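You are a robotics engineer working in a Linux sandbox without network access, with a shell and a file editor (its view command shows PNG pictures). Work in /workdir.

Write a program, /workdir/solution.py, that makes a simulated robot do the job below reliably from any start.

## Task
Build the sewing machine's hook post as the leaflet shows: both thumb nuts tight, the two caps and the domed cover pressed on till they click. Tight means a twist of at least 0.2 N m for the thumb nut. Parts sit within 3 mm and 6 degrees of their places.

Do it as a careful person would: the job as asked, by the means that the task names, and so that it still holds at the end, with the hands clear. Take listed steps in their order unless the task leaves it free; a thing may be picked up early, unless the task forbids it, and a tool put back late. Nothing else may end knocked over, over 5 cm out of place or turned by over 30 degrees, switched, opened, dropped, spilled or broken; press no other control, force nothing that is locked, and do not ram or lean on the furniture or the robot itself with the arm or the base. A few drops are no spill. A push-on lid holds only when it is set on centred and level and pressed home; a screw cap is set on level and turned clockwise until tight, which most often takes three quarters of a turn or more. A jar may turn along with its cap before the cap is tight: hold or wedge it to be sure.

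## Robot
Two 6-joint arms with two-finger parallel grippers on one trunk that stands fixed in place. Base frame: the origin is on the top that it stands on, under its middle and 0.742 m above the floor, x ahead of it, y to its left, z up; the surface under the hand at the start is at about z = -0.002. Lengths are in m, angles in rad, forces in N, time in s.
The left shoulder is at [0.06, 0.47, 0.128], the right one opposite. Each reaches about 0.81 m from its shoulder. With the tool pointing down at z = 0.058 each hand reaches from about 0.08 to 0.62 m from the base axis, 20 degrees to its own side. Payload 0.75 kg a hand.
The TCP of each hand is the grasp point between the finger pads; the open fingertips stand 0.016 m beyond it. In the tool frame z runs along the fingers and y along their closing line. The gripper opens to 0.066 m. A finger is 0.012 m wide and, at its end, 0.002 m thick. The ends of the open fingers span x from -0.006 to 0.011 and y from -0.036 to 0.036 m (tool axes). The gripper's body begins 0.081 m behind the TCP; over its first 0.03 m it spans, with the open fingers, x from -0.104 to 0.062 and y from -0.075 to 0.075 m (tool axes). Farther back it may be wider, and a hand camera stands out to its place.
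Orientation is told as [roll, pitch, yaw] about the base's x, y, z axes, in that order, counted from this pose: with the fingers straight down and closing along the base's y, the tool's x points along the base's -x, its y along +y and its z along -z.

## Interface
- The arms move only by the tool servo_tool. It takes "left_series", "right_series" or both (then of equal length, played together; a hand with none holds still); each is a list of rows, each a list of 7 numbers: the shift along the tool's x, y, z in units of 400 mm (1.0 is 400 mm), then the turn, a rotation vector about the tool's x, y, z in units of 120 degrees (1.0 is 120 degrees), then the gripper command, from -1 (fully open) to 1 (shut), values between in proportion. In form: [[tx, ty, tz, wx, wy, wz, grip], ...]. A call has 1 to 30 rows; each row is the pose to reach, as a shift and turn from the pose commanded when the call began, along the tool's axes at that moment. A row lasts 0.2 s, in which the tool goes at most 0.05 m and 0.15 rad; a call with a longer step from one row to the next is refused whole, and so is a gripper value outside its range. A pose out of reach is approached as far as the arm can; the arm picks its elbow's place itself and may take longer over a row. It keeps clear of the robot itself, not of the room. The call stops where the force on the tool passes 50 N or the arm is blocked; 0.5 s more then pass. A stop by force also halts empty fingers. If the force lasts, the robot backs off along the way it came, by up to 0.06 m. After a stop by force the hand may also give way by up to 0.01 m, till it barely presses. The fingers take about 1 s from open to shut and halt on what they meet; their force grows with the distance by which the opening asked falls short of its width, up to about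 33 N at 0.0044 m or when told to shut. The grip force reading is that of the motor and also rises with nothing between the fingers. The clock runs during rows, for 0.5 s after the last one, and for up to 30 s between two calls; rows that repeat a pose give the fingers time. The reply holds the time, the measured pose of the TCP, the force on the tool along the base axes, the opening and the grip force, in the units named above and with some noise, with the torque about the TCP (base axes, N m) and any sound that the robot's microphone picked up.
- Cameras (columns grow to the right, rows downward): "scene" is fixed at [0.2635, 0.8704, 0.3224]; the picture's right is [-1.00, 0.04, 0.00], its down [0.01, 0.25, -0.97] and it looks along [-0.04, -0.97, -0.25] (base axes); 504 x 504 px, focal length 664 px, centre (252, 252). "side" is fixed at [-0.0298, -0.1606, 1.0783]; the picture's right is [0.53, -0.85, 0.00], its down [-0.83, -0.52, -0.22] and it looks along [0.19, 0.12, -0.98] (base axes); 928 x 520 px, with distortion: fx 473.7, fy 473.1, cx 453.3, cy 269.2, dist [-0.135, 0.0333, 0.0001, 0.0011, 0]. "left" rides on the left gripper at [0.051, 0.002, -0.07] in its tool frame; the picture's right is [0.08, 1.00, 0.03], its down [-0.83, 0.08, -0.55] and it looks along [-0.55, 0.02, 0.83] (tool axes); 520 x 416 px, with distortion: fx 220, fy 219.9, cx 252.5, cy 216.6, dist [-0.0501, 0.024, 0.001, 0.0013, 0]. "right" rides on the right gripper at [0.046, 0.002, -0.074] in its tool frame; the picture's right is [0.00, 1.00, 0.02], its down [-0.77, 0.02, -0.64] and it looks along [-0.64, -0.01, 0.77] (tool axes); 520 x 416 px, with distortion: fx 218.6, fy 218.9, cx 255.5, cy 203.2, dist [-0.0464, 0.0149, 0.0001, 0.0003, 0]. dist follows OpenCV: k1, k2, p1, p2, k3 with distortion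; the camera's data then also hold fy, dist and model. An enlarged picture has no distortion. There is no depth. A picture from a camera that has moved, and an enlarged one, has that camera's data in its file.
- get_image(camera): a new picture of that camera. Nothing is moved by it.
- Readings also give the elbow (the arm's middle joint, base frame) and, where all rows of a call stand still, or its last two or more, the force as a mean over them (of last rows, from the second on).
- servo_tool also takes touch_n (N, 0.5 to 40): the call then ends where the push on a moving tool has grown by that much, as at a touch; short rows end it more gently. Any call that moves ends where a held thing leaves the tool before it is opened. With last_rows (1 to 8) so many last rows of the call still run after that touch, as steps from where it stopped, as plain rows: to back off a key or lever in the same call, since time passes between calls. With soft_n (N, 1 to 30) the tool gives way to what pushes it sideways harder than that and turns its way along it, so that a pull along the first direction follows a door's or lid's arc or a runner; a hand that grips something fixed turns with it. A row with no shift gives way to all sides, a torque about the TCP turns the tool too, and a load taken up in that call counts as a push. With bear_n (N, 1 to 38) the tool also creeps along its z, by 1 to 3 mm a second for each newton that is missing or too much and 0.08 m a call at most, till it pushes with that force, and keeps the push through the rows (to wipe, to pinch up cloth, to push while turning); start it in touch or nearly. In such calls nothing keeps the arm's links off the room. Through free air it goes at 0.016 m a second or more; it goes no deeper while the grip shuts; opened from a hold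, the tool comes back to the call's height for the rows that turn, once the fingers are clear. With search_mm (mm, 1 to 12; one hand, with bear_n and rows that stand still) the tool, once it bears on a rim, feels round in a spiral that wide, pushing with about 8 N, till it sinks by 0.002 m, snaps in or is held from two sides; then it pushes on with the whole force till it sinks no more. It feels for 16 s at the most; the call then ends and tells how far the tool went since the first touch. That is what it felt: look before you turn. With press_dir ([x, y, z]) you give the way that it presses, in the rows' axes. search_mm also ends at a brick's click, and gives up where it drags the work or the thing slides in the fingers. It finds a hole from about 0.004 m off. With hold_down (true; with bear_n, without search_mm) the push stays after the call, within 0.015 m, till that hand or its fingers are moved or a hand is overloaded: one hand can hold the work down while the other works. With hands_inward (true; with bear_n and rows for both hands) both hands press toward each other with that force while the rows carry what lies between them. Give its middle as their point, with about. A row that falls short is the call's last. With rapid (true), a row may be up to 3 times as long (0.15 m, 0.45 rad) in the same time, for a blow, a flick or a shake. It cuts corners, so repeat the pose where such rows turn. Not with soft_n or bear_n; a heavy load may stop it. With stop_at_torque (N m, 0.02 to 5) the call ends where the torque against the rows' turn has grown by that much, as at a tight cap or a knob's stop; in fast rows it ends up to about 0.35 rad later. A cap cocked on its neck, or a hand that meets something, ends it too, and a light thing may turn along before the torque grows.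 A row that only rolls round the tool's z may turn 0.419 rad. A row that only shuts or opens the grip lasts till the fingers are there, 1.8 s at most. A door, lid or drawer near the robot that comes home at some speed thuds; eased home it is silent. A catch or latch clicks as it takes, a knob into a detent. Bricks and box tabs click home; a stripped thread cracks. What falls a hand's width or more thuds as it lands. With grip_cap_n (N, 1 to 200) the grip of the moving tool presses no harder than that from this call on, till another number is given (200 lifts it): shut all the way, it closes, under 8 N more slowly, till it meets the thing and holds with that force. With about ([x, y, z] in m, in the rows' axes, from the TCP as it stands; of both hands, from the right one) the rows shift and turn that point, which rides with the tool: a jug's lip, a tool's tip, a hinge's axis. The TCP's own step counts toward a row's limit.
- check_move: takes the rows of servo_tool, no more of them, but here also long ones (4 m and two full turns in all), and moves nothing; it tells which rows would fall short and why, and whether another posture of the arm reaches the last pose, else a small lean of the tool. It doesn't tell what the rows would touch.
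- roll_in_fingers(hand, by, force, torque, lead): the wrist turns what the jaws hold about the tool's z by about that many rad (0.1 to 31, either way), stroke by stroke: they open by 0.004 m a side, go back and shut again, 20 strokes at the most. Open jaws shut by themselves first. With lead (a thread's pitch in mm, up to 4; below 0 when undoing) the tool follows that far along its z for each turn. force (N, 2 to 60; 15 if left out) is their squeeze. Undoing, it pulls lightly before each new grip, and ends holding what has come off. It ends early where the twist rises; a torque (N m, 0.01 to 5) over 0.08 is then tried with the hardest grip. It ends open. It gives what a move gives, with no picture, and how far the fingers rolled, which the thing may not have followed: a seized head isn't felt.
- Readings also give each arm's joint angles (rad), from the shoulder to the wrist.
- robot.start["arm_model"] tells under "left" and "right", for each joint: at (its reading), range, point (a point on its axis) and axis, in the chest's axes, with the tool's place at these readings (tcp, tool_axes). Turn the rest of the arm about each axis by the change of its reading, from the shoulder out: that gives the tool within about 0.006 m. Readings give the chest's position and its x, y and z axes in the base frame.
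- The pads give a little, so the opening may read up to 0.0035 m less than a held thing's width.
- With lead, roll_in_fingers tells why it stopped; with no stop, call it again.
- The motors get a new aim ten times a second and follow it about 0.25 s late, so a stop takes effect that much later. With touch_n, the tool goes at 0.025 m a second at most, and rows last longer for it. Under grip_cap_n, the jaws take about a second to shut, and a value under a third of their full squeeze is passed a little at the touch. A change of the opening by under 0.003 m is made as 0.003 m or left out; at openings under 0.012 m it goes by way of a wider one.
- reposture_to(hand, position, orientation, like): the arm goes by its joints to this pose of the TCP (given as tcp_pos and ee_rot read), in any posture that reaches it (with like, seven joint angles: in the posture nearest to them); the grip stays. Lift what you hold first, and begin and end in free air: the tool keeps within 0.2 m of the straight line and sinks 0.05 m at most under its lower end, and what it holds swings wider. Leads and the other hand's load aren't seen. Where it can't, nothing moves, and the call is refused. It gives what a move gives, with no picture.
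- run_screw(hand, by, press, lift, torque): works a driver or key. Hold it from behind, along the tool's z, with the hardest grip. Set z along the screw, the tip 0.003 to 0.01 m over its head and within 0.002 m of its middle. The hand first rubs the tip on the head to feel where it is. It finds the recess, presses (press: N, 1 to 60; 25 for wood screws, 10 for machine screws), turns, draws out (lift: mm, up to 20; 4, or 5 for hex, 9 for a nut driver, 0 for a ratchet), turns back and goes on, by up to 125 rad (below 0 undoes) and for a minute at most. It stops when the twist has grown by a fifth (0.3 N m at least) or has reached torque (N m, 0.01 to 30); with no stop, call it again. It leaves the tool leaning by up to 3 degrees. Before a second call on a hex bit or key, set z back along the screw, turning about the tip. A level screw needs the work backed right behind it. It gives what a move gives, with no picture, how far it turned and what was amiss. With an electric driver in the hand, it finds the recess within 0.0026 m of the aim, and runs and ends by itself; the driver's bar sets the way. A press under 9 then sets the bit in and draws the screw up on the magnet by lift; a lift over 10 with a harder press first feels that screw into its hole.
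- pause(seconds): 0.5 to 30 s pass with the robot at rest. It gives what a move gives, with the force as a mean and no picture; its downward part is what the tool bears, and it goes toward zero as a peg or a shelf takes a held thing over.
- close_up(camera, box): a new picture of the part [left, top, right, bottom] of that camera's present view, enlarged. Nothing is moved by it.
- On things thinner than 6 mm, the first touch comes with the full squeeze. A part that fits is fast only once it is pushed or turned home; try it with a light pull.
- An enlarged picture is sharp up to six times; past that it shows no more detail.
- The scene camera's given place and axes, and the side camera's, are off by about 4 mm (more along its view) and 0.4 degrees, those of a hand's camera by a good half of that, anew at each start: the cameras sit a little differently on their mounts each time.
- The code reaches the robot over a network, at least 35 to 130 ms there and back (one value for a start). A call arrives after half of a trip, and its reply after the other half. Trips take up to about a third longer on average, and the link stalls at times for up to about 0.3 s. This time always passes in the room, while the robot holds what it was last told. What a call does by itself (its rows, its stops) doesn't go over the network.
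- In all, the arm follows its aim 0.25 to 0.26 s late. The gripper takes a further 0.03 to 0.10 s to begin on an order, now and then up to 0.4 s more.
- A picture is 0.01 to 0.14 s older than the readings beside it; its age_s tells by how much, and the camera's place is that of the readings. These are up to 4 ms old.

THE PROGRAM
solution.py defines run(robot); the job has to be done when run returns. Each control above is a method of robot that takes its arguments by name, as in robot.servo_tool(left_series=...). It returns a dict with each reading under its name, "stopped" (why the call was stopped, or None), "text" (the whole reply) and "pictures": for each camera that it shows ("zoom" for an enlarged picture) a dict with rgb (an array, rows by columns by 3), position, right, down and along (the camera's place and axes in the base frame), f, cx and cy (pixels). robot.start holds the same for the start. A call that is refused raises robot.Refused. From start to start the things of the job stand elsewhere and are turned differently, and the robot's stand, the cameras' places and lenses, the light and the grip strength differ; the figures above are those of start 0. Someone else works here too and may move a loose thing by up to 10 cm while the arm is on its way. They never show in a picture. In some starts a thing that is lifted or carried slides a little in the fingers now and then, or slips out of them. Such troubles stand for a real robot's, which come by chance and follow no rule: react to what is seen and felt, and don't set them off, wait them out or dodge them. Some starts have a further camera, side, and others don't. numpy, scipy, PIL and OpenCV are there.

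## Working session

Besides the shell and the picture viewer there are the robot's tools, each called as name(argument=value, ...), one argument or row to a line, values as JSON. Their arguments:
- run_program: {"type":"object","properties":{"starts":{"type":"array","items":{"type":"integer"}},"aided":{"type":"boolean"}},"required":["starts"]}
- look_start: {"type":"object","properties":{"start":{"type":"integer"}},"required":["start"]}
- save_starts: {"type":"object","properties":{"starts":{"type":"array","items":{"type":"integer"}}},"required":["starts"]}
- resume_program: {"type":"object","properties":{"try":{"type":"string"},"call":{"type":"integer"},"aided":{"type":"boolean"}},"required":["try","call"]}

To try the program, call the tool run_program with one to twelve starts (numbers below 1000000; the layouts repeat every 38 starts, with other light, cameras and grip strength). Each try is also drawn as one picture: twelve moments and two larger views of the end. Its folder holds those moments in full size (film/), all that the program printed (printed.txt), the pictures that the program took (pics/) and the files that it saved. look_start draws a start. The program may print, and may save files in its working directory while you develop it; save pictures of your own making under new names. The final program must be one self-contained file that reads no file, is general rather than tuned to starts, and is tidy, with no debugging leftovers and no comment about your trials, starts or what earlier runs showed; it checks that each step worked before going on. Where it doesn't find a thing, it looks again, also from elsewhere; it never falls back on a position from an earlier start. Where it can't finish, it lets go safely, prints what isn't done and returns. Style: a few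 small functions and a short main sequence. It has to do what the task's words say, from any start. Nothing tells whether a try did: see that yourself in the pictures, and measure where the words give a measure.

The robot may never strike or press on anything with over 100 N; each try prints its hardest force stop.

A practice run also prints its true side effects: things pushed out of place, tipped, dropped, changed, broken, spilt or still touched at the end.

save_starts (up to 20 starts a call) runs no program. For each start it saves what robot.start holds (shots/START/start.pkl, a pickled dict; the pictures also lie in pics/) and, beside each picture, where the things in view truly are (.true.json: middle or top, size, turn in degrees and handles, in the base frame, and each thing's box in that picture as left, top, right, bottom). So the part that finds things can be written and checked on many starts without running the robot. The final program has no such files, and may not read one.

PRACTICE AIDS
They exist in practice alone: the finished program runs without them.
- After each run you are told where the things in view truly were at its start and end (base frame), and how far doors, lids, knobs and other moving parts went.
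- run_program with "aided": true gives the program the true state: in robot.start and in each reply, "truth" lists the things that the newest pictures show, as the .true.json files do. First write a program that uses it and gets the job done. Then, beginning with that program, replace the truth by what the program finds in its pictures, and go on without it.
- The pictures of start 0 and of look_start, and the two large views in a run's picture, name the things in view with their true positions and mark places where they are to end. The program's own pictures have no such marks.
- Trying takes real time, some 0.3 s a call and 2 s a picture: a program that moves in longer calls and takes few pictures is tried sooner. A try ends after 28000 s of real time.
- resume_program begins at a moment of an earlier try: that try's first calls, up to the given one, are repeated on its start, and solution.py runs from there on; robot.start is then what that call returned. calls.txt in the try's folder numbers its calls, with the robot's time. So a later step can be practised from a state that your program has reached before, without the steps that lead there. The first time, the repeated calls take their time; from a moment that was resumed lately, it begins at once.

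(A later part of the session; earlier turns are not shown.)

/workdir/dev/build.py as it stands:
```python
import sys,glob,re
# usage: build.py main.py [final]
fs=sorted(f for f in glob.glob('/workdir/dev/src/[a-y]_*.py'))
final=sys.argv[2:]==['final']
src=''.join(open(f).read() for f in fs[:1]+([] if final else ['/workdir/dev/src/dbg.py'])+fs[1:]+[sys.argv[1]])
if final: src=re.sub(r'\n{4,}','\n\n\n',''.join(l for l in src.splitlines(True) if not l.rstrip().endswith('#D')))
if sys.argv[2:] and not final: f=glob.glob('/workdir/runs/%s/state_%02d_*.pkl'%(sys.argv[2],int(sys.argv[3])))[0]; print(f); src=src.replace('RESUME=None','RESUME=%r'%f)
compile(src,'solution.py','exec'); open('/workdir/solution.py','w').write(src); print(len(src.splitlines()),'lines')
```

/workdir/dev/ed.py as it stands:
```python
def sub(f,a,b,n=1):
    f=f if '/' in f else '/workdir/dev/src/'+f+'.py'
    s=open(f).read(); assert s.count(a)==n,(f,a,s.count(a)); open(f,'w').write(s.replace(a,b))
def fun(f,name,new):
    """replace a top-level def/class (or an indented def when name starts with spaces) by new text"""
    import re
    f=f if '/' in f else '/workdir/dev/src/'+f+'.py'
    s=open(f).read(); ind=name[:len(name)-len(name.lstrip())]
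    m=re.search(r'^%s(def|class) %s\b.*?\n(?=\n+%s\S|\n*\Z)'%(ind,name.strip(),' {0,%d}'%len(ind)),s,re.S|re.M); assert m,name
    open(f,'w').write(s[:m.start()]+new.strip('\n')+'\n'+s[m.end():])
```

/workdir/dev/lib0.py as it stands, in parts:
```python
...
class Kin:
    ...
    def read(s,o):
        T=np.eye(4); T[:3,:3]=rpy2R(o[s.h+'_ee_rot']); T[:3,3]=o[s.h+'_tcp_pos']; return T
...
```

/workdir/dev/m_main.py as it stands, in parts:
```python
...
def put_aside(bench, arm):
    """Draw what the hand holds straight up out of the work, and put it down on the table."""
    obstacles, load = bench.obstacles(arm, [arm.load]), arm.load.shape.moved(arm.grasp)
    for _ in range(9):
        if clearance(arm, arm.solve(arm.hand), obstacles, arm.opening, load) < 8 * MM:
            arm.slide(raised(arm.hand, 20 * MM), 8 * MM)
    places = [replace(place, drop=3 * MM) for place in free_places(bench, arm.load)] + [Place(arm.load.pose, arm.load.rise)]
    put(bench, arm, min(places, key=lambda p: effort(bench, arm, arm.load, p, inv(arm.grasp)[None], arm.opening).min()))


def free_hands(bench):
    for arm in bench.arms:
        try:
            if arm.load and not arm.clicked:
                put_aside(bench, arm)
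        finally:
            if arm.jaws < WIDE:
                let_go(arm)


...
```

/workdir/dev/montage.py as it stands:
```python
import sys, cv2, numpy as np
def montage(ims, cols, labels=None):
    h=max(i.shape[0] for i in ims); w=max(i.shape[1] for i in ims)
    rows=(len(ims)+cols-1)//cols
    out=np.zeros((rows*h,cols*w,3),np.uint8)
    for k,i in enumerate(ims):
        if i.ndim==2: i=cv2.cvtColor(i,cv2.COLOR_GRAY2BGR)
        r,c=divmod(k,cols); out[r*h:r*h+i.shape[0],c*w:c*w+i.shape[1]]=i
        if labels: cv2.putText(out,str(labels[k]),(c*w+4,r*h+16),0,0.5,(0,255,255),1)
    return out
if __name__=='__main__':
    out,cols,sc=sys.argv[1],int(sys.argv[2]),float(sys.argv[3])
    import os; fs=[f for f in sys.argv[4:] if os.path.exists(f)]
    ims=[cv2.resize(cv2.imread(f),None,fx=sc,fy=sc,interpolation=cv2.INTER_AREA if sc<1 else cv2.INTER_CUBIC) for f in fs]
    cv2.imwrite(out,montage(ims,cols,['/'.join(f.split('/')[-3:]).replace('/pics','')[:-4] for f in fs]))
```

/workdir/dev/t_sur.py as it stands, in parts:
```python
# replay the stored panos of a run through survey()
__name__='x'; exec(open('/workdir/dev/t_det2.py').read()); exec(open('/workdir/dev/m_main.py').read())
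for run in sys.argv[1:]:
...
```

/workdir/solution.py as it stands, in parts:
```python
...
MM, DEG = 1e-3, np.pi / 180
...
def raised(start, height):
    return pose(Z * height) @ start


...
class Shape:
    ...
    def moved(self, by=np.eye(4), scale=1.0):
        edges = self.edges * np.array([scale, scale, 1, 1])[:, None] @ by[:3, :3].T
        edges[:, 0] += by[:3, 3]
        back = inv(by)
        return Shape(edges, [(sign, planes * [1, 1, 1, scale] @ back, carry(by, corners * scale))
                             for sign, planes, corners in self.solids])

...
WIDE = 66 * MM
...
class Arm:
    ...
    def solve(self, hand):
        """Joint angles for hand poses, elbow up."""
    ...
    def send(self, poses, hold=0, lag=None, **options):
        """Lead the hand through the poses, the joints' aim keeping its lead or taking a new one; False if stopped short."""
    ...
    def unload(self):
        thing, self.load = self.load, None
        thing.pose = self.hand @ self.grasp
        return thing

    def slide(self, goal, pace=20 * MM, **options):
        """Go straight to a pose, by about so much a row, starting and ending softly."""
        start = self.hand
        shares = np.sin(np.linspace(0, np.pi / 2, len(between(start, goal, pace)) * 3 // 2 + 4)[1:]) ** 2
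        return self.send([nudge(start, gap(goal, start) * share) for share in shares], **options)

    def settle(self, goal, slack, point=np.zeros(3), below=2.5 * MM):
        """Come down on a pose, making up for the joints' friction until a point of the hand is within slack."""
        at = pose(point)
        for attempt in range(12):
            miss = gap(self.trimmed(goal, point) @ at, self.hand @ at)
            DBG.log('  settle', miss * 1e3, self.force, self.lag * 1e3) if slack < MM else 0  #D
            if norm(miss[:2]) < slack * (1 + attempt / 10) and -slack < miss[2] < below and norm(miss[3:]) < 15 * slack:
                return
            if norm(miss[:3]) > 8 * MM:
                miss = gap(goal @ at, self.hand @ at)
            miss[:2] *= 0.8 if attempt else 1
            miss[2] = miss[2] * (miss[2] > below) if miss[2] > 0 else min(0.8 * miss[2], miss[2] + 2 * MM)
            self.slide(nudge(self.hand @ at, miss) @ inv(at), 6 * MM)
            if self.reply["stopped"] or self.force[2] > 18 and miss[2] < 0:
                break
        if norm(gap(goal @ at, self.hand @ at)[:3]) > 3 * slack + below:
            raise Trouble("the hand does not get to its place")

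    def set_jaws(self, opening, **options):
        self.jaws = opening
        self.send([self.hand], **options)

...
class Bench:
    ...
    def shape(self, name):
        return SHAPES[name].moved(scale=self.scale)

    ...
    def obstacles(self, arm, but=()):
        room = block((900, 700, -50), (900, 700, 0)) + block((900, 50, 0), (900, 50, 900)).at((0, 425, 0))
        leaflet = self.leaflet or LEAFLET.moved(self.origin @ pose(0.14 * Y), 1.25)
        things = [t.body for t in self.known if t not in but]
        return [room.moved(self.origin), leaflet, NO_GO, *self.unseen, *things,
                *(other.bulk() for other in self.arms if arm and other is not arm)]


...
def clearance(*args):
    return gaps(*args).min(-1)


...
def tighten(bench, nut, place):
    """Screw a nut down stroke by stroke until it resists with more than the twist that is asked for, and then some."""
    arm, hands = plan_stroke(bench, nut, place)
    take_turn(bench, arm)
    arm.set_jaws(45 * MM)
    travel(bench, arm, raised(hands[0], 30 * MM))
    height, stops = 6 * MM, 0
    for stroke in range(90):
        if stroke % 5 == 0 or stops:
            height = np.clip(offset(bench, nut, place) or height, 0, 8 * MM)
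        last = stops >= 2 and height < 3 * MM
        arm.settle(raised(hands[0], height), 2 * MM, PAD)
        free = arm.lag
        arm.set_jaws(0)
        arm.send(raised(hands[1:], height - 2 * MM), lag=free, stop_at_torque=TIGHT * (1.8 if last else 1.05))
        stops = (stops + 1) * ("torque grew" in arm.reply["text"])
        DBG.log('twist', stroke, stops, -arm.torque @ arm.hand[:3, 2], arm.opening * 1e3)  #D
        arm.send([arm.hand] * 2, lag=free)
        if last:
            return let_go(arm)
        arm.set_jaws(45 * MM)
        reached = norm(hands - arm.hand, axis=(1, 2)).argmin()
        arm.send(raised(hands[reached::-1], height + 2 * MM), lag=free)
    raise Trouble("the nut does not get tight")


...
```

```bash
cd /workdir && python3 - <<'E'
exec(open('dev/ed.py').read())
sub('e_arm','> 3 * slack + below:','> 2 * slack + 2.5 * below:')
fun('k_work','let_go','''
def rise_clear(arm, obstacles, opening):
    """Go straight up until the hand, opened so far, and its load are clear of the obstacles."""
    load = arm.load and arm.load.shape.moved(arm.grasp)
    for _ in range(9):
        if clearance(arm, arm.solve(arm.hand), obstacles, opening, load) < 8 * MM:
            arm.slide(raised(arm.hand, 20 * MM), 8 * MM)


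def let_go(bench, arm):
    """Open the fingers a little and lift the hand off."""
    if arm.load:
        arm.unload()
    arm.set_jaws(arm.opening + 11 * MM)
    arm.slide(raised(arm.hand, 40 * MM), 8 * MM)
    rise_clear(arm, [t.body for t in bench.built], WIDE - 12 * MM)
    arm.set_jaws(WIDE)
''')
sub('k_work','let_go(arm)','let_go(bench, arm)',2)
sub('k_work','arm.send(raised(hands[1:], height - 2 * MM)','arm.send(raised(hands[1:4] if last else hands[1:], height - 2 * MM)')
M='/workdir/dev/m_main.py'
sub(M,'let_go(arm)','let_go(bench, arm)')
sub(M,'''    obstacles, load = bench.obstacles(arm, [arm.load]), arm.load.shape.moved(arm.grasp)
    for _ in range(9):
        if clearance(arm, arm.solve(arm.hand), obstacles, arm.opening, load) < 8 * MM:
            arm.slide(raised(arm.hand, 20 * MM), 8 * MM)
''','''    rise_clear(arm, bench.obstacles(arm, [arm.load]), arm.opening)
''')
E
python3 dev/build.py dev/m_main.py && python3 -c "import ast;ast.parse(open('solution.py').read())"; dev/lg 032_start2 760 768 | cut -c1-160
```

```text
1778 lines
760 align 0.7134 [0.0 -0.8 0.7 -0.0 0.0 0.9]
760 CHECK nut 0.4763 1212 [0.3 0. -0.1] [-0.7 -0.3 0. ]
763 l 14 {'stop_at_torque': 0.36000000000000004} [368.5 196.7 52.1] F [-0.1 0.2 0.1] T [-0.04, 0.1, -0.0] w 0 24.2 stopped in row 12 (left hand): the held thing
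763 twist 21 0 -0.01791 0
767 STEP 7
767 mem 338
767 plan head plate 1.2 via 0 left 0 lean -30
```

run_program(
  starts=[21,22,23,25,26,27,28,29,31,33],
  aided=true,
)

```text
start 21: the program ran to its end; ended at 1995 s after 1196 calls; force stops 0; side effects: none; picture: runs/033_start21/film.png
truly, at the start (base frame, m): flanged bush middle [0.143, -0.056, 0.01], turned 1.0 degrees; short feed shaft middle [0.328, 0.196, 0.071], turned 33.0 degrees; flanged bush middle [0.341, 0.279, 0.01], turned 41.0 degrees; long hook shaft middle [0.37, 0.126, 0.081], turned 127.0 degrees; post column middle [0.471, -0.371, 0.055], turned -152.0 degrees; head plate middle [0.032, -0.226, 0.011], turned -144.0 degrees; ball bearing middle [0.329, -0.171, -0.001], turned -76.0 degrees; rotary hook middle [0.594, -0.271, 0.01], turned 119.0 degrees; green bobbin middle [0.221, -0.225, 0.001], turned 67.0 degrees; feed wheel middle [0.193, 0.015, 0.015], turned -45.0 degrees; thumb nut middle [0.115, 0.212, 0.009], turned 169.0 degrees; thumb nut middle [0.422, -0.086, 0.009], turned -12.0 degrees; bobbin cap middle [0.169, -0.238, 0.0], turned -19.0 degrees; needle plate cap middle [0.003, 0.335, 0.003], turned 34.0 degrees; domed cover middle [0.173, 0.127, 0.017], turned 99.0 degrees; shaft block middle [0.349, 0.161, 0.011], turned -59.0 degrees
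truly, at the end (base frame, m): short feed shaft middle [0.295, 0.003, 0.079], turned 1.0 degrees; flanged bush middle [0.294, 0.003, 0.02], turned 120.0 degrees; long hook shaft middle [0.3, -0.034, 0.088], turned 88.0 degrees; post column middle [0.298, -0.016, 0.083], turned -82.0 degrees; head plate middle [0.298, -0.015, 0.151], turned -82.0 degrees; ball bearing middle [0.301, -0.034, 0.156], turned -132.0 degrees; rotary hook middle [0.301, -0.034, 0.173], turned 89.0 degrees; feed wheel middle [0.295, 0.007, 0.168], turned -82.0 degrees; thumb nut middle [0.286, 0.067, 0.045], turned 143.0 degrees; thumb nut middle [0.308, -0.099, 0.045], turned -70.0 degrees; needle plate cap middle [0.295, 0.007, 0.174], turned -82.0 degrees; domed cover middle [0.3, -0.034, 0.179], turned -82.0 degrees; shaft block middle [0.348, 0.163, 0.011], turned -59.0 degrees

start 22: the program ran to its end; ended at 2370 s after 1358 calls; force stops 1, the hardest at 52 N; side effects: none; picture: runs/033_start22/film.png
truly, at the start (base frame, m): flanged bush middle [0.281, -0.241, 0.012], turned 119.0 degrees; short feed shaft middle [0.459, 0.279, 0.076], turned 176.0 degrees; flanged bush middle [0.291, 0.543, 0.012], turned -133.0 degrees; long hook shaft middle [0.476, 0.362, 0.086], turned -156.0 degrees; post column middle [0.467, -0.225, 0.059], turned 106.0 degrees; head plate middle [0.318, 0.311, 0.014], turned 95.0 degrees; ball bearing middle [0.198, -0.265, 0.002], turned 58.0 degrees; rotary hook middle [0.254, 0.265, 0.012], turned -2.0 degrees; green bobbin middle [0.467, 0.1, 0.004], turned -124.0 degrees; feed wheel middle [0.233, -0.075, 0.018], turned 148.0 degrees; thumb nut middle [0.263, 0.083, 0.011], turned 102.0 degrees; thumb nut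 middle [0.185, 0.364, 0.011], turned -162.0 degrees; bobbin cap middle [0.262, 0.195, 0.003], turned -37.0 degrees; needle plate cap middle [0.188, -0.213, 0.006], turned -95.0 degrees; domed cover middle [0.348, -0.096, 0.02], turned 47.0 degrees; slotted block middle [0.234, -0.074, 0.005], turned -32.0 degrees
truly, at the end (base frame, m): long hook shaft middle [0.363, 0.093, 0.094], turned 172.0 degrees; post column middle [0.363, 0.113, 0.088], turned 90.0 degrees; head plate middle [0.363, 0.112, 0.159], turned -90.0 degrees; ball bearing middle [0.363, 0.093, 0.164], turned -17.0 degrees; rotary hook middle [0.363, 0.093, 0.182], turned -129.0 degrees; green bobbin middle [0.363, 0.092, 0.185], turned -69.0 degrees; feed wheel middle [0.364, 0.135, 0.177], turned -90.0 degrees; thumb nut middle [0.363, 0.027, 0.049], turned 32.0 degrees; thumb nut middle [0.363, 0.201, 0.049], turned -147.0 degrees; bobbin cap middle [0.363, 0.093, 0.196], turned -134.0 degrees; needle plate cap middle [0.363, 0.136, 0.183], turned -90.0 degrees; domed cover middle [0.363, 0.092, 0.188], turned 105.0 degrees; shaft block middle [0.464, 0.322, 0.014], turned -103.0 degrees
the bearing does not go home

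start 23: the program ran to its end; ended at 2187 s after 1220 calls; force stops 0; side effects: none; picture: runs/033_start23/film.png
truly, at the start (base frame, m): flanged bush middle [0.337, -0.131, 0.006], turned 123.0 degrees; short feed shaft middle [0.246, -0.35, 0.064], turned 73.0 degrees; flanged bush middle [0.172, 0.153, 0.006], turned -62.0 degrees; long hook shaft middle [0.309, -0.307, 0.073], turned 136.0 degrees; post column middle [0.359, 0.264, 0.048], turned 79.0 degrees; head plate middle [0.053, -0.278, 0.007], turned -117.0 degrees; ball bearing middle [0.222, -0.511, -0.004], turned -36.0 degrees; rotary hook middle [0.257, 0.29, 0.006], turned -78.0 degrees; green bobbin middle [-0.022, -0.285, -0.002], turned -133.0 degrees; feed wheel middle [0.343, 0.065, 0.011], turned 65.0 degrees; thumb nut middle [0.182, -0.038, 0.005], turned -53.0 degrees; thumb nut middle [0.181, 0.021, 0.005], turned -17.0 degrees; bobbin cap middle [0.09, -0.028, -0.003], turned 16.0 degrees; needle plate cap middle [0.262, 0.439, 0.0], turned 132.0 degrees; domed cover middle [0.196, -0.181, 0.013], turned 95.0 degrees; shaft block middle [0.277, -0.328, 0.007], turned -146.0 degrees
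truly, at the end (base frame, m): post column middle [0.244, -0.002, 0.075], turned 82.0 degrees; head plate middle [0.244, -0.002, 0.139], turned -98.0 degrees; feed wheel middle [0.248, 0.019, 0.155], turned 81.0 degrees; thumb nut middle [0.232, -0.08, 0.039], turned -39.0 degrees; thumb nut middle [0.255, 0.076, 0.039], turned 143.0 degrees; needle plate cap middle [0.247, 0.019, 0.16], turned -98.0 degrees; domed cover middle [0.241, -0.02, 0.165], turned -53.0 degrees; shaft block middle [0.272, -0.331, 0.007], turned -146.0 degrees

start 25: the program ran to its end; ended at 2062 s after 1204 calls; force stops 1, the hardest at 50 N; side effects: none; picture: runs/033_start25/film.png
truly, at the start (base frame, m): flanged bush middle [0.283, 0.227, 0.011], turned 63.0 degrees; short feed shaft middle [0.385, 0.166, 0.071], turned 52.0 degrees; flanged bush middle [0.452, 0.252, 0.011], turned -106.0 degrees; long hook shaft middle [0.376, 0.245, 0.08], turned -129.0 degrees; post column middle [0.675, -0.333, 0.055], turned 48.0 degrees; head plate middle [0.459, -0.077, 0.013], turned 91.0 degrees; ball bearing middle [0.331, 0.096, 0.001], turned 82.0 degrees; rotary hook middle [0.206, -0.307, 0.011], turned 83.0 degrees; green bobbin middle [0.432, -0.202, 0.003], turned 90.0 degrees; feed wheel middle [0.421, 0.06, 0.016], turned 72.0 degrees; thumb nut middle [0.215, 0.285, 0.01], turned -78.0 degrees; thumb nut middle [0.483, 0.322, 0.01], turned 92.0 degrees; bobbin cap middle [0.296, -0.22, 0.002], turned -93.0 degrees; needle plate cap middle [0.224, 0.102, 0.005], turned 51.0 degrees; domed cover middle [0.32, -0.375, 0.018], turned 141.0 degrees; shaft block middle [0.38, 0.205, 0.013], turned -83.0 degrees
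truly, at the end (base frame, m): flanged bush middle [0.35, -0.078, 0.021], turned -23.0 degrees; short feed shaft middle [0.344, -0.041, 0.078], turned -7.0 degrees; flanged bush middle [0.344, -0.042, 0.021], turned -143.0 degrees; long hook shaft middle [0.35, -0.078, 0.087], turned 141.0 degrees; post column middle [0.347, -0.059, 0.082], turned 100.0 degrees; head plate middle [0.347, -0.059, 0.148], turned -80.0 degrees; ball bearing middle [0.35, -0.078, 0.153], turned 130.0 degrees; feed wheel middle [0.344, -0.038, 0.165], turned -80.0 degrees; thumb nut middle [0.361, -0.14, 0.046], turned 7.0 degrees; thumb nut middle [0.333, 0.02, 0.046], turned 21.0 degrees; needle plate cap middle [0.343, -0.038, 0.17], turned 100.0 degrees; domed cover middle [0.35, -0.078, 0.175], turned -81.0 degrees; shaft block middle [0.376, 0.209, 0.013], turned -84.0 degrees

start 26: the program ran to its end; ended at 1897 s after 1069 calls; force stops 0; side effects: none; picture: runs/033_start26/film.png
truly, at the start (base frame, m): flanged bush middle [0.366, -0.144, 0.011], turned 2.0 degrees; short feed shaft middle [0.479, -0.168, 0.071], turned -82.0 degrees; flanged bush middle [0.417, 0.027, 0.011], turned -126.0 degrees; long hook shaft middle [0.477, -0.246, 0.08], turned 53.0 degrees; post column middle [0.456, 0.306, 0.055], turned 106.0 degrees; head plate middle [0.274, 0.176, 0.013], turned -94.0 degrees; ball bearing middle [0.224, -0.104, 0.002], turned -75.0 degrees; rotary hook middle [0.294, -0.002, 0.011], turned 89.0 degrees; green bobbin middle [0.454, -0.073, 0.004], turned -72.0 degrees; feed wheel middle [0.201, -0.395, 0.017], turned -112.0 degrees; thumb nut middle [0.447, 0.467, 0.011], turned -178.0 degrees; thumb nut middle [0.469,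 0.144, 0.011], turned -86.0 degrees; bobbin cap middle [0.265, -0.216, 0.003], turned -7.0 degrees; needle plate cap middle [0.338, 0.32, 0.005], turned 104.0 degrees; domed cover middle [0.1, -0.188, 0.019], turned -120.0 degrees; slotted block middle [0.203, -0.396, 0.005], turned -110.0 degrees
truly, at the end (base frame, m): post column middle [0.357, 0.068, 0.082], turned 88.0 degrees; head plate middle [0.357, 0.068, 0.147], turned -92.0 degrees; feed wheel middle [0.358, 0.09, 0.164], turned 88.0 degrees; thumb nut middle [0.359, 0.15, 0.046], turned -8.0 degrees; thumb nut middle [0.354, -0.011, 0.046], turned -6.0 degrees; needle plate cap middle [0.357, 0.09, 0.169], turned 88.0 degrees; domed cover middle [0.356, 0.049, 0.174], turned -108.0 degrees; slotted block middle [0.202, -0.396, 0.005], turned -111.0 degrees; shaft block middle [0.474, -0.21, 0.013], turned -90.0 degrees

start 27: the program ran to its end; ended at 2081 s after 1209 calls; force stops 0; side effects: none; picture: runs/033_start27/film.png
truly, at the start (base frame, m): flanged bush middle [0.446, 0.379, 0.009], turned -36.0 degrees; short feed shaft middle [0.443, 0.151, 0.071], turned -135.0 degrees; flanged bush middle [0.203, 0.096, 0.009], turned -132.0 degrees; long hook shaft middle [0.462, 0.231, 0.081], turned 38.0 degrees; post column middle [0.307, -0.363, 0.055], turned 50.0 degrees; head plate middle [0.184, -0.177, 0.011], turned -134.0 degrees; ball bearing middle [0.137, -0.039, -0.001], turned 70.0 degrees; rotary hook middle [0.327, -0.118, 0.009], turned -60.0 degrees; green bobbin middle [0.109, -0.314, 0.001], turned -53.0 degrees; feed wheel middle [0.357, 0.195, 0.015], turned 73.0 degrees; thumb nut middle [0.286, 0.353, 0.008], turned 62.0 degrees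; thumb nut middle [0.397, 0.325, 0.008], turned -114.0 degrees; bobbin cap middle [0.264, 0.231, 0.0], turned -86.0 degrees; needle plate cap middle [0.363, -0.165, 0.003], turned 84.0 degrees; domed cover middle [0.182, -0.289, 0.017], turned -152.0 degrees; leaflet middle [0.559, -0.066, 0.135], turned -104.0 degrees
truly, at the end (base frame, m): flanged bush middle [0.293, 0.02, 0.02], turned -168.0 degrees; long hook shaft middle [0.284, -0.017, 0.088], turned -24.0 degrees; post column middle [0.289, 0.002, 0.083], turned 76.0 degrees; head plate middle [0.289, 0.002, 0.151], turned -105.0 degrees; feed wheel middle [0.293, 0.024, 0.169], turned 75.0 degrees; thumb nut middle [0.309, 0.082, 0.045], turned 33.0 degrees; thumb nut middle [0.268, -0.081, 0.045], turned -5.0 degrees; bobbin cap middle [0.284, -0.017, 0.187], turned 178.0 degrees; needle plate cap middle [0.294, 0.024, 0.174], turned 75.0 degrees; domed cover middle [0.284, -0.017, 0.179], turned -90.0 degrees; slotted block middle [0.355, 0.197, 0.003], turned -106.0 degrees; shaft block middle [0.451, 0.192, 0.011], turned -104.0 degrees

start 28: the program ran to its end; ended at 3322 s after 2204 calls; force stops 0; side effects: none; picture: runs/033_start28/film.png
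truly, at the start (base frame, m): flanged bush middle [0.304, 0.253, 0.013], turned -130.0 degrees; short feed shaft middle [0.214, -0.376, 0.07], turned -90.0 degrees; flanged bush middle [0.483, 0.118, 0.013], turned 165.0 degrees; long hook shaft middle [0.245, -0.445, 0.078], turned 62.0 degrees; post column middle [0.469, 0.279, 0.054], turned 87.0 degrees; head plate middle [0.392, -0.135, 0.014], turned 160.0 degrees; ball bearing middle [0.283, 0.064, 0.003], turned 137.0 degrees; rotary hook middle [0.444, 0.083, 0.013], turned 85.0 degrees; green bobbin middle [0.135, -0.089, 0.005], turned 96.0 degrees; feed wheel middle [0.396, 0.226, 0.018], turned 86.0 degrees; thumb nut middle [0.207, 0.087, 0.012], turned -75.0 degrees; thumb nut middle [0.278, 0.021, 0.012], turned -156.0 degrees; bobbin cap middle [0.196, -0.053, 0.004], turned -54.0 degrees; needle plate cap middle [0.298, 0.185, 0.007], turned 74.0 degrees; domed cover middle [0.439, -0.245, 0.019], turned -110.0 degrees; slotted block middle [0.397, 0.226, 0.006], turned -94.0 degrees
truly, at the end (base frame, m): short feed shaft middle [0.238, 0.074, 0.01], turned 167.0 degrees; long hook shaft middle [0.367, 0.022, 0.085], turned 179.0 degrees; post column middle [0.369, 0.04, 0.08], turned 82.0 degrees; head plate middle [0.369, 0.04, 0.143], turned -98.0 degrees; ball bearing middle [0.367, 0.022, 0.153], turned 103.0 degrees; rotary hook middle [0.154, 0.077, 0.013], turned -18.0 degrees; green bobbin middle [0.135, -0.089, 0.005], turned 96.0 degrees; feed wheel middle [0.396, 0.226, 0.018], turned 86.0 degrees; thumb nut middle [0.38, 0.116, 0.046], turned 16.0 degrees; thumb nut middle [0.36, -0.037, 0.046], turned 116.0 degrees; bobbin cap middle [0.196, -0.053, 0.004], turned -54.0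 degrees; needle plate cap middle [0.298, 0.185, 0.007], turned 74.0 degrees; domed cover middle [0.439, -0.245, 0.019], turned -110.0 degrees; shaft block middle [0.227, -0.415, 0.014], turned 114.0 degrees; slotted block middle [0.397, 0.226, 0.006], turned -94.0 degrees
the nut is not where it was
the nut is not where it was
the hook does not go in
the hook does not go in
the hook does not go in
the hook does not go in
the hook does not go in
the hook does not go in
the hook could not be fitted; not done: hook, bobbin, bobbin cap, wheel, needle cap, dome

start 29: the program ran to its end; ended at 2087 s after 1174 calls; force stops 0; side effects: none; picture: runs/033_start29/film.png
truly, at the start (base frame, m): flanged bush middle [0.085, 0.268, 0.004], turned -117.0 degrees; short feed shaft middle [0.365, -0.283, 0.063], turned 118.0 degrees; flanged bush middle [0.232, 0.288, 0.004], turned -114.0 degrees; long hook shaft middle [0.288, -0.273, 0.072], turned 144.0 degrees; post column middle [0.319, 0.363, 0.047], turned -83.0 degrees; head plate middle [0.419, 0.223, 0.005], turned 107.0 degrees; ball bearing middle [0.21, -0.035, -0.006], turned -75.0 degrees; rotary hook middle [0.073, 0.113, 0.004], turned 27.0 degrees; green bobbin middle [0.202, -0.409, -0.004], turned 147.0 degrees; feed wheel middle [0.307, -0.134, 0.009], turned 24.0 degrees; thumb nut middle [0.289, 0.202, 0.003], turned 68.0 degrees; thumb nut middle [0.109, -0.176, 0.003], turned 22.0 degrees; bobbin cap middle [0.207, -0.13, -0.005], turned -80.0 degrees; needle plate cap middle [0.188, 0.048, -0.002], turned 177.0 degrees; domed cover middle [0.401, 0.109, 0.011], turned 60.0 degrees; leaflet middle [0.578, 0.078, 0.117], turned -86.0 degrees
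truly, at the end (base frame, m): flanged bush middle [0.297, 0.017, 0.014], turned 136.0 degrees; post column middle [0.296, 0.035, 0.074], turned -86.0 degrees; head plate middle [0.296, 0.036, 0.138], turned -86.0 degrees; feed wheel middle [0.295, 0.057, 0.155], turned -86.0 degrees; thumb nut middle [0.292, 0.114, 0.038], turned -104.0 degrees; thumb nut middle [0.3, -0.045, 0.038], turned 47.0 degrees; needle plate cap middle [0.294, 0.057, 0.16], turned 94.0 degrees; domed cover middle [0.297, 0.017, 0.165], turned 94.0 degrees; shaft block middle [0.324, -0.279, 0.005], turned 174.0 degrees

start 31: the program ran to its end; ended at 467 s after 353 calls; force stops 0; side effects: none; picture: runs/033_start31/film.png
truly, at the start (base frame, m): flanged bush middle [0.143, 0.214, 0.007], turned -145.0 degrees; short feed shaft middle [0.467, -0.166, 0.072], turned 162.0 degrees; flanged bush middle [0.227, 0.187, 0.007], turned 147.0 degrees; long hook shaft middle [0.476, -0.251, 0.082], turned 106.0 degrees; post column middle [0.402, 0.364, 0.055], turned 105.0 degrees; head plate middle [0.334, -0.264, 0.009], turned -71.0 degrees; ball bearing middle [0.54, -0.267, -0.003], turned 66.0 degrees; rotary hook middle [0.298, -0.174, 0.007], turned 127.0 degrees; green bobbin middle [0.251, -0.077, -0.001], turned -50.0 degrees; feed wheel middle [0.149, -0.221, 0.013], turned -82.0 degrees; thumb nut middle [0.047, -0.251, 0.006], turned 124.0 degrees; thumb nut middle [0.241, 0.429, 0.006], turned 7.0 degrees; bobbin cap middle [0.404, 0.067, -0.002], turned -88.0 degrees; needle plate cap middle [0.378, -0.134, 0.001], turned 81.0 degrees; domed cover middle [0.294, 0.282, 0.015], turned -81.0 degrees; leaflet middle [0.601, 0.078, 0.133],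 turned -84.0 degrees
truly, at the end (base frame, m): flanged bush middle [0.143, 0.214, 0.007], turned -145.0 degrees; short feed shaft middle [0.467, -0.166, 0.072], turned 162.0 degrees; flanged bush middle [0.227, 0.187, 0.007], turned 147.0 degrees; long hook shaft middle [0.476, -0.251, 0.082], turned 106.0 degrees; post column middle [0.402, 0.364, 0.055], turned 105.0 degrees; head plate middle [0.334, -0.264, 0.009], turned -71.0 degrees; ball bearing middle [0.54, -0.267, -0.003], turned 66.0 degrees; rotary hook middle [0.298, -0.174, 0.007], turned 127.0 degrees; green bobbin middle [0.251, -0.077, -0.001], turned -50.0 degrees; feed wheel middle [0.149, -0.221, 0.013], turned -82.0 degrees; thumb nut middle [0.047, -0.251, 0.006], turned 124.0 degrees; thumb nut middle [0.241, 0.429, 0.006], turned 7.0 degrees; bobbin cap middle [0.404, 0.067, -0.002], turned -88.0 degrees; needle plate cap middle [0.378, -0.134, 0.001], turned 81.0 degrees; domed cover middle [0.294, 0.282, 0.015], turned -81.0 degrees; slotted block middle [0.147, -0.221, 0.0], turned 98.0 degrees
not found: bearing; not done: bush, bush, long shaft, short shaft, column, nut, nut, head plate, bearing, hook, bobbin, bobbin cap, wheel, needle cap, dome

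start 33: the program ran to its end; ended at 2033 s after 1179 calls; force stops 1, the hardest at 54 N; side effects: none; picture: runs/033_start33/film.png
truly, at the start (base frame, m): flanged bush middle [0.481, 0.085, 0.004], turned 161.0 degrees; short feed shaft middle [0.476, 0.192, 0.063], turned 105.0 degrees; flanged bush middle [0.259, 0.104, 0.004], turned -7.0 degrees; long hook shaft middle [0.516, 0.26, 0.072], turned -159.0 degrees; post column middle [0.293, -0.261, 0.047], turned -102.0 degrees; head plate middle [0.35, 0.221, 0.005], turned 37.0 degrees; ball bearing middle [0.244, -0.052, -0.006], turned 170.0 degrees; rotary hook middle [0.215, 0.182, 0.004], turned 22.0 degrees; green bobbin middle [0.217, -0.404, -0.004], turned 105.0 degrees; feed wheel middle [0.471, -0.053, 0.009], turned 154.0 degrees; thumb nut middle [0.304, 0.13, 0.003], turned 128.0 degrees; thumb nut middle [0.171, 0.01, 0.003], turned 65.0 degrees; bobbin cap middle [0.112, -0.236, -0.005], turned 124.0 degrees; needle plate cap middle [0.605, 0.279, -0.003], turned 90.0 degrees; domed cover middle [0.164, -0.168, 0.011], turned -64.0 degrees; slotted block middle [0.471, -0.052, -0.003], turned -26.0 degrees
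truly, at the end (base frame, m): flanged bush middle [0.366, 0.051, 0.013], turned -73.0 degrees; post column middle [0.362, 0.033, 0.075], turned -98.0 degrees; head plate middle [0.363, 0.033, 0.14], turned -98.0 degrees; rotary hook middle [0.36, 0.015, 0.161], turned -82.0 degrees; green bobbin middle [0.36, 0.015, 0.164], turned 5.0 degrees; feed wheel middle [0.366, 0.055, 0.157], turned -98.0 degrees; thumb nut middle [0.351, -0.048, 0.038], turned 27.0 degrees; thumb nut middle [0.374, 0.112, 0.038], turned -139.0 degrees; needle plate cap middle [0.366, 0.055, 0.162], turned 82.0 degrees; domed cover middle [0.36, 0.015, 0.167], turned -84.0 degrees; shaft block middle [0.49, 0.229, 0.005], turned -120.0 degrees
the bush is not where it was
```

```bash
cd /workdir && dev/vf 033
```

```text
033_start21 last step 14 snaps [11, 13, 14] other [] nuts [('23', '3', '-0.2503'), ('23', '3', '-0.1353')] []
033_start22 last step 14 snaps [11, 13, 14] other [] nuts [('23', '3', '-0.1457'), ('23', '3', '-0.37')] ['8@1098 the bearing does not go home ']
033_start23 last step 14 snaps [11, 13, 14] other [] nuts [('31', '3', '-0.0548'), ('27', '3', '-0.26')] []
033_start25 last step 14 snaps [11, 13, 14] other [] nuts [('20', '3', '-0.08687'), ('17', '3', '-0.1683')] []
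033_start26 last step 14 snaps [11, 13, 14] other [] nuts [('19', '0', '0.3023'), ('25', '0', '0.1445')] []
033_start27 last step 14 snaps [11, 13, 14] other [] nuts [('28', '3', '-0.1488'), ('28', '3', '-0.1148')] []
033_start28 last step 9 snaps [] other [] nuts [('18', '3', '-0.3506'), ('23', '3', '-0.3584')] ['5@407 the nut is not where it was ', '6@892 the nut is not where it was ', '9@1404 the hook does not go in ', '9@1563 the hook does not go in ', '9@1720 the hook does not go in ', '9@1876 the hook does not go in ', '9@2031 the hook does not go in ', '9@2174 the hook does not go in ']
033_start29 last step 14 snaps [11, 13, 14] other [] nuts [('24', '3', '-0.3219'), ('26', '3', '-0.194')] []
033_start31 last step -1 snaps [] other [] nuts [] []
033_start33 last step 14 snaps [11, 13, 14] other [] nuts [('18', '3', '-0.2956'), ('20', '3', '-0.1022')] ['0@158 the bush is not where it was ']
```

```bash
cd /workdir && dev/sk 033_start28 3 4 | cut -c1-700; dev/sk 033_start28 7 8 | cut -c1-900; echo; dev/sk 033_start22 8 | sed 's/tip z[^]]*]//' | cut -c1-420; ls runs/033_start28 | grep -E "^v0[23]" | tr '\n' ' '
```

```text
268 plan short shaft 1.861 via 0 right 2 lean -45 pre0.88 pre0.92 w8.4/9.4 23.2:2 22.3:1 21.2:2 15.8:-1 14.2:2 11.2:0 8.7:1 3.6:0 1.2:2 0.0:3 -0.0:3(-1,-2) -0.1:7(-1,-2) -0.1:8 -0.1:12 L(0.98 x-5.5 z-5.1 r206) =10.7 @307
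      L(0.45 x1.6 z4.0 r-549) 26.0:3(-3,2) 23.7:2(-3,1) 19.0:2(-3,1) 15.5:2(-2,1) 9.9:3(-2,2) 7.7:1 6.4:0 3.0:2 2.5:3(1,-2) -2.6:0(3,-1) -2.6:1(3,-1) -3.3:2(1,-2) -3.1:4(-1,-4) -2.3:2(-2,2) -2.5:12(-2,2) -2.7:10(-1,4) -2.6:13(-1,3) -2.4:19(-1,3) A(0.36 -0.3,0.1,-0.1) L(0.25 x0.8 z-0.1 r17) =-1.8 @343
      C(0.35 -0.9) C(0.47 2.2)
349 plan column 1.11 via 0 left 0 lean -30 pre0.76 pre0.75 w38.9/39.6 A(0.00 0.0,0.0,0.0) 20.8:-3(-2,-1) 21.3:-1(-2,-0) 19.6:-2 19.7:4(-1,2) 17.4:-1(1,-1) 15.2:-1 12.2:0 7.0:0 0.5:4 -0.3:13 =-0.3 @398
      C(0.75 -0.9)

1121 plan head plate 1.789 via 0 right 3 lean -30 pre0.78 pre0.78 w39.3/39.6 30.9:0 28.1:1 24.4:1 22.1:2 17.3:0 13.7:2 13.2:0 11.1:2 7.5:0 6.8:6 7.0:7(-2,-1) 6.8:7 1.1:6 1.1:12 =0.0 @1162
      C(0.77 0.0)
1166 plan bearing 1.18 via 0 left 0 lean -30 pre0.86 pre0.86 w19.0/20.8 15.8:0 16.4:1 13.3:0(-2,0) 11.9:2 11.9:4 11.7:8 11.6:11 11.4:15 =11.2 @1206
      C(0.84 11.5)
1210 plan press 1.396 0 -30 tip z [np.float64(11.103720247477412), np.float64(6.603720247477414)] 6.604 C(0.83 11.6) 15.1:0 15.2:2 12.4:2 12.4:4(-2,1) 12.2:6 12.4:8 10.6:11(0,-2) 10.2:16 10.3:18(1,-2) 10.3:20(1,-2) 10.2:26(1,-2) 10.0:32(1,-2) 9.9:34(1,-2) 9.9:39(0,-2) <pressed False 13.7> C(0.43 6.6)
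1242 plan press 1.395 0 -30 tip z [np.float64(11.103720247477412), np.float64(6.603720247477414)] 6.604 C(0.41 7.0) 11.3:0 11.8:3 11.2:8 11.1:8 11.0:14 11.1:14 10.9:19 10.9:21(1,-1) 10.9:25(1,-1) 10.8:28(1,-2) 10.3:31(2,-3) 10.2:38(1,-2) <pressed False 14.3> C(0.43 2.2)


859 plan bearing 1.883 via 0 right 1 lean -45 pre0.86 pre0.90 w21.4/23.2 L(0.93 x-2.0 z2.9 r-8) 18.7:0 20.0:2(0,-2) 17.8:2 14.0:1 13.0:2 12.8:6 12.8:6 12.9:10 12.9:11 12.8:15 =12.8 @901
      C(0.81 13.1)
905 plan press 0.9902 0 -15  7.392 C(0.87 13.5) 17.4:2 14.6:2 13.7:2 13.6:5 13.5:5 13.4:8 13.3:10(2,-0) 11.2:12(2,-2) 11.0:22(1,-2) 10.1:24(1,-2) 9.9:28(1,-2) 9.7:35(2,-2) 9.1:34(2,-2) 8.8:38(2,-2) 8.2:40(2,-1) <pressed False 15.6> C(0.68 9.3)
934 plan press 0.9902 0 -15  7.392 C(0.86 9.3) 11.7:2 10.3:1 8.8:7 8.8:7 8.7:10 8.8:13 8.3:16 8.2:24 8.4:24 8.3:26 8.2:30 7.9:35 7.4:43 <pressed False 15.6> C(0.88 7.8)
964 plan press 0.9901 0 -15  7.392 C(0.89 7.7) 10.8:2 7.5:1 7.3:7 7.8:8 7.3:8 7.5:9 7.4:17 7.4:19 7.2:20 7.1:23 7.0:30 6.8:36 6.4:37 5.2:41(2,-1) <pressed False 16.8> C(0.87 5.7)
991 plan press 0.9901 0 -15  7.392 C(0.87 5.8) 8.8:2 7.0:3 5.0:9(-1,1) 5.0:10(-1,2) 5.2:12 5.1:12 5.1:14 4.9:23 4.7:22 4.3:29 4.1:30 3.8:36 3.1:37 2.8:42 <pressed False 16.1> C(0.86 3.6) C(0.83 3.7) C(0.74 3.9) C(0.73 3.3)
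1026 plan press 0.9901 0 -15  7.392 C(0.86 4.2) 8.6:2 5.5:2 5.0:2 4.9:6 4.8:4 4.8:8 4.7:10 4.7:12 4.7:17 4.6:23 4.5:25 4.4:32 4.4:37 4.3:36 4.2:43 <pressed False 16.3> C(0.87 4.1) C(0.78 3.6) C(0.82 4.2) C(0.84 4.0)
1065 plan press 0.9901 0 -15  7.392 C(0.87 4.0) 7.6:3 5.8:3 2.8:4 2.8:9(-0,2) 2.7:10(-0,2) 2.4:12 2.3:18 2.5:20 2.4:24 2.2:25 2.0:31 1.6:32(1,1) 1.4:38(1,1) 1.1:39(1,1) <stopped in row 7 (left hand): the force on the tool passed its limit at 52 N (th> <pressed False 16.6> C(0.86 2.7) C(0.76 2.9) C(0.80 2.8) C(0.83 2.9) !!1098 the bearing does not go home  <WHERE [('bearing', [363.0, 93.0, 166.0], 7, -16.0)]>
1104 plan press 0.9903 0 -15  7.392 C(0.86 3.1) 6.9:2 4.5:2 3.6:2 3.2:10 3.1:11 2.9:12 2.9:14 2.8:25 2.7:27 2.2:27(2,1) 2.1:36 2.0:37(2,1) 1.9:39(2,1) 0.4:42(2,0) <pressed False 15.4> C(0.84 0.9)
v0210_load.jpg v0214_check.jpg v0220_pre.jpg v0222_pre.jpg v0228_load.jpg v0231_load.jpg v0239_load.jpg v0264_load.jpg v0268_check.jpg v0271_pre.jpg v0274_pre.jpg v0280_load.jpg v0283_load.jpg v0288_load.jpg v0307_load.jpg v0308_stuck_scene.jpg v0309_stuck_side.jpg v0312_load.jpg v0343_load.jpg v0347_check.jpg v0349_check.jpg v0354_pre.jpg v0357_pre.jpg v0363_load.jpg v0365_load.jpg v0375_load.jpg v0398_load.jpg 
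```

```bash
cd /workdir/runs/033_start28 && python3 ../../dev/montage.py /tmp/m.png 4 0.75 v0280_load.jpg v0288_load.jpg v0307_load.jpg v0308_stuck_scene.jpg v0312_load.jpg v0343_load.jpg v0347_check.jpg v0349_check.jpg && python3 ../../dev/montage.py /tmp/m2.png 4 0.75 v1206_load.jpg v1210_check.jpg v1242_check.jpg $(ls v12[5-8]*_check.jpg | head -1) ../033_start22/v0901_load.jpg ../033_start22/v0934_check.jpg ../033_start22/v0964_check.jpg ../033_start22/v0991_check.jpg; ls /tmp/m*.png
```

```text
/tmp/m.png
/tmp/m2.png
```

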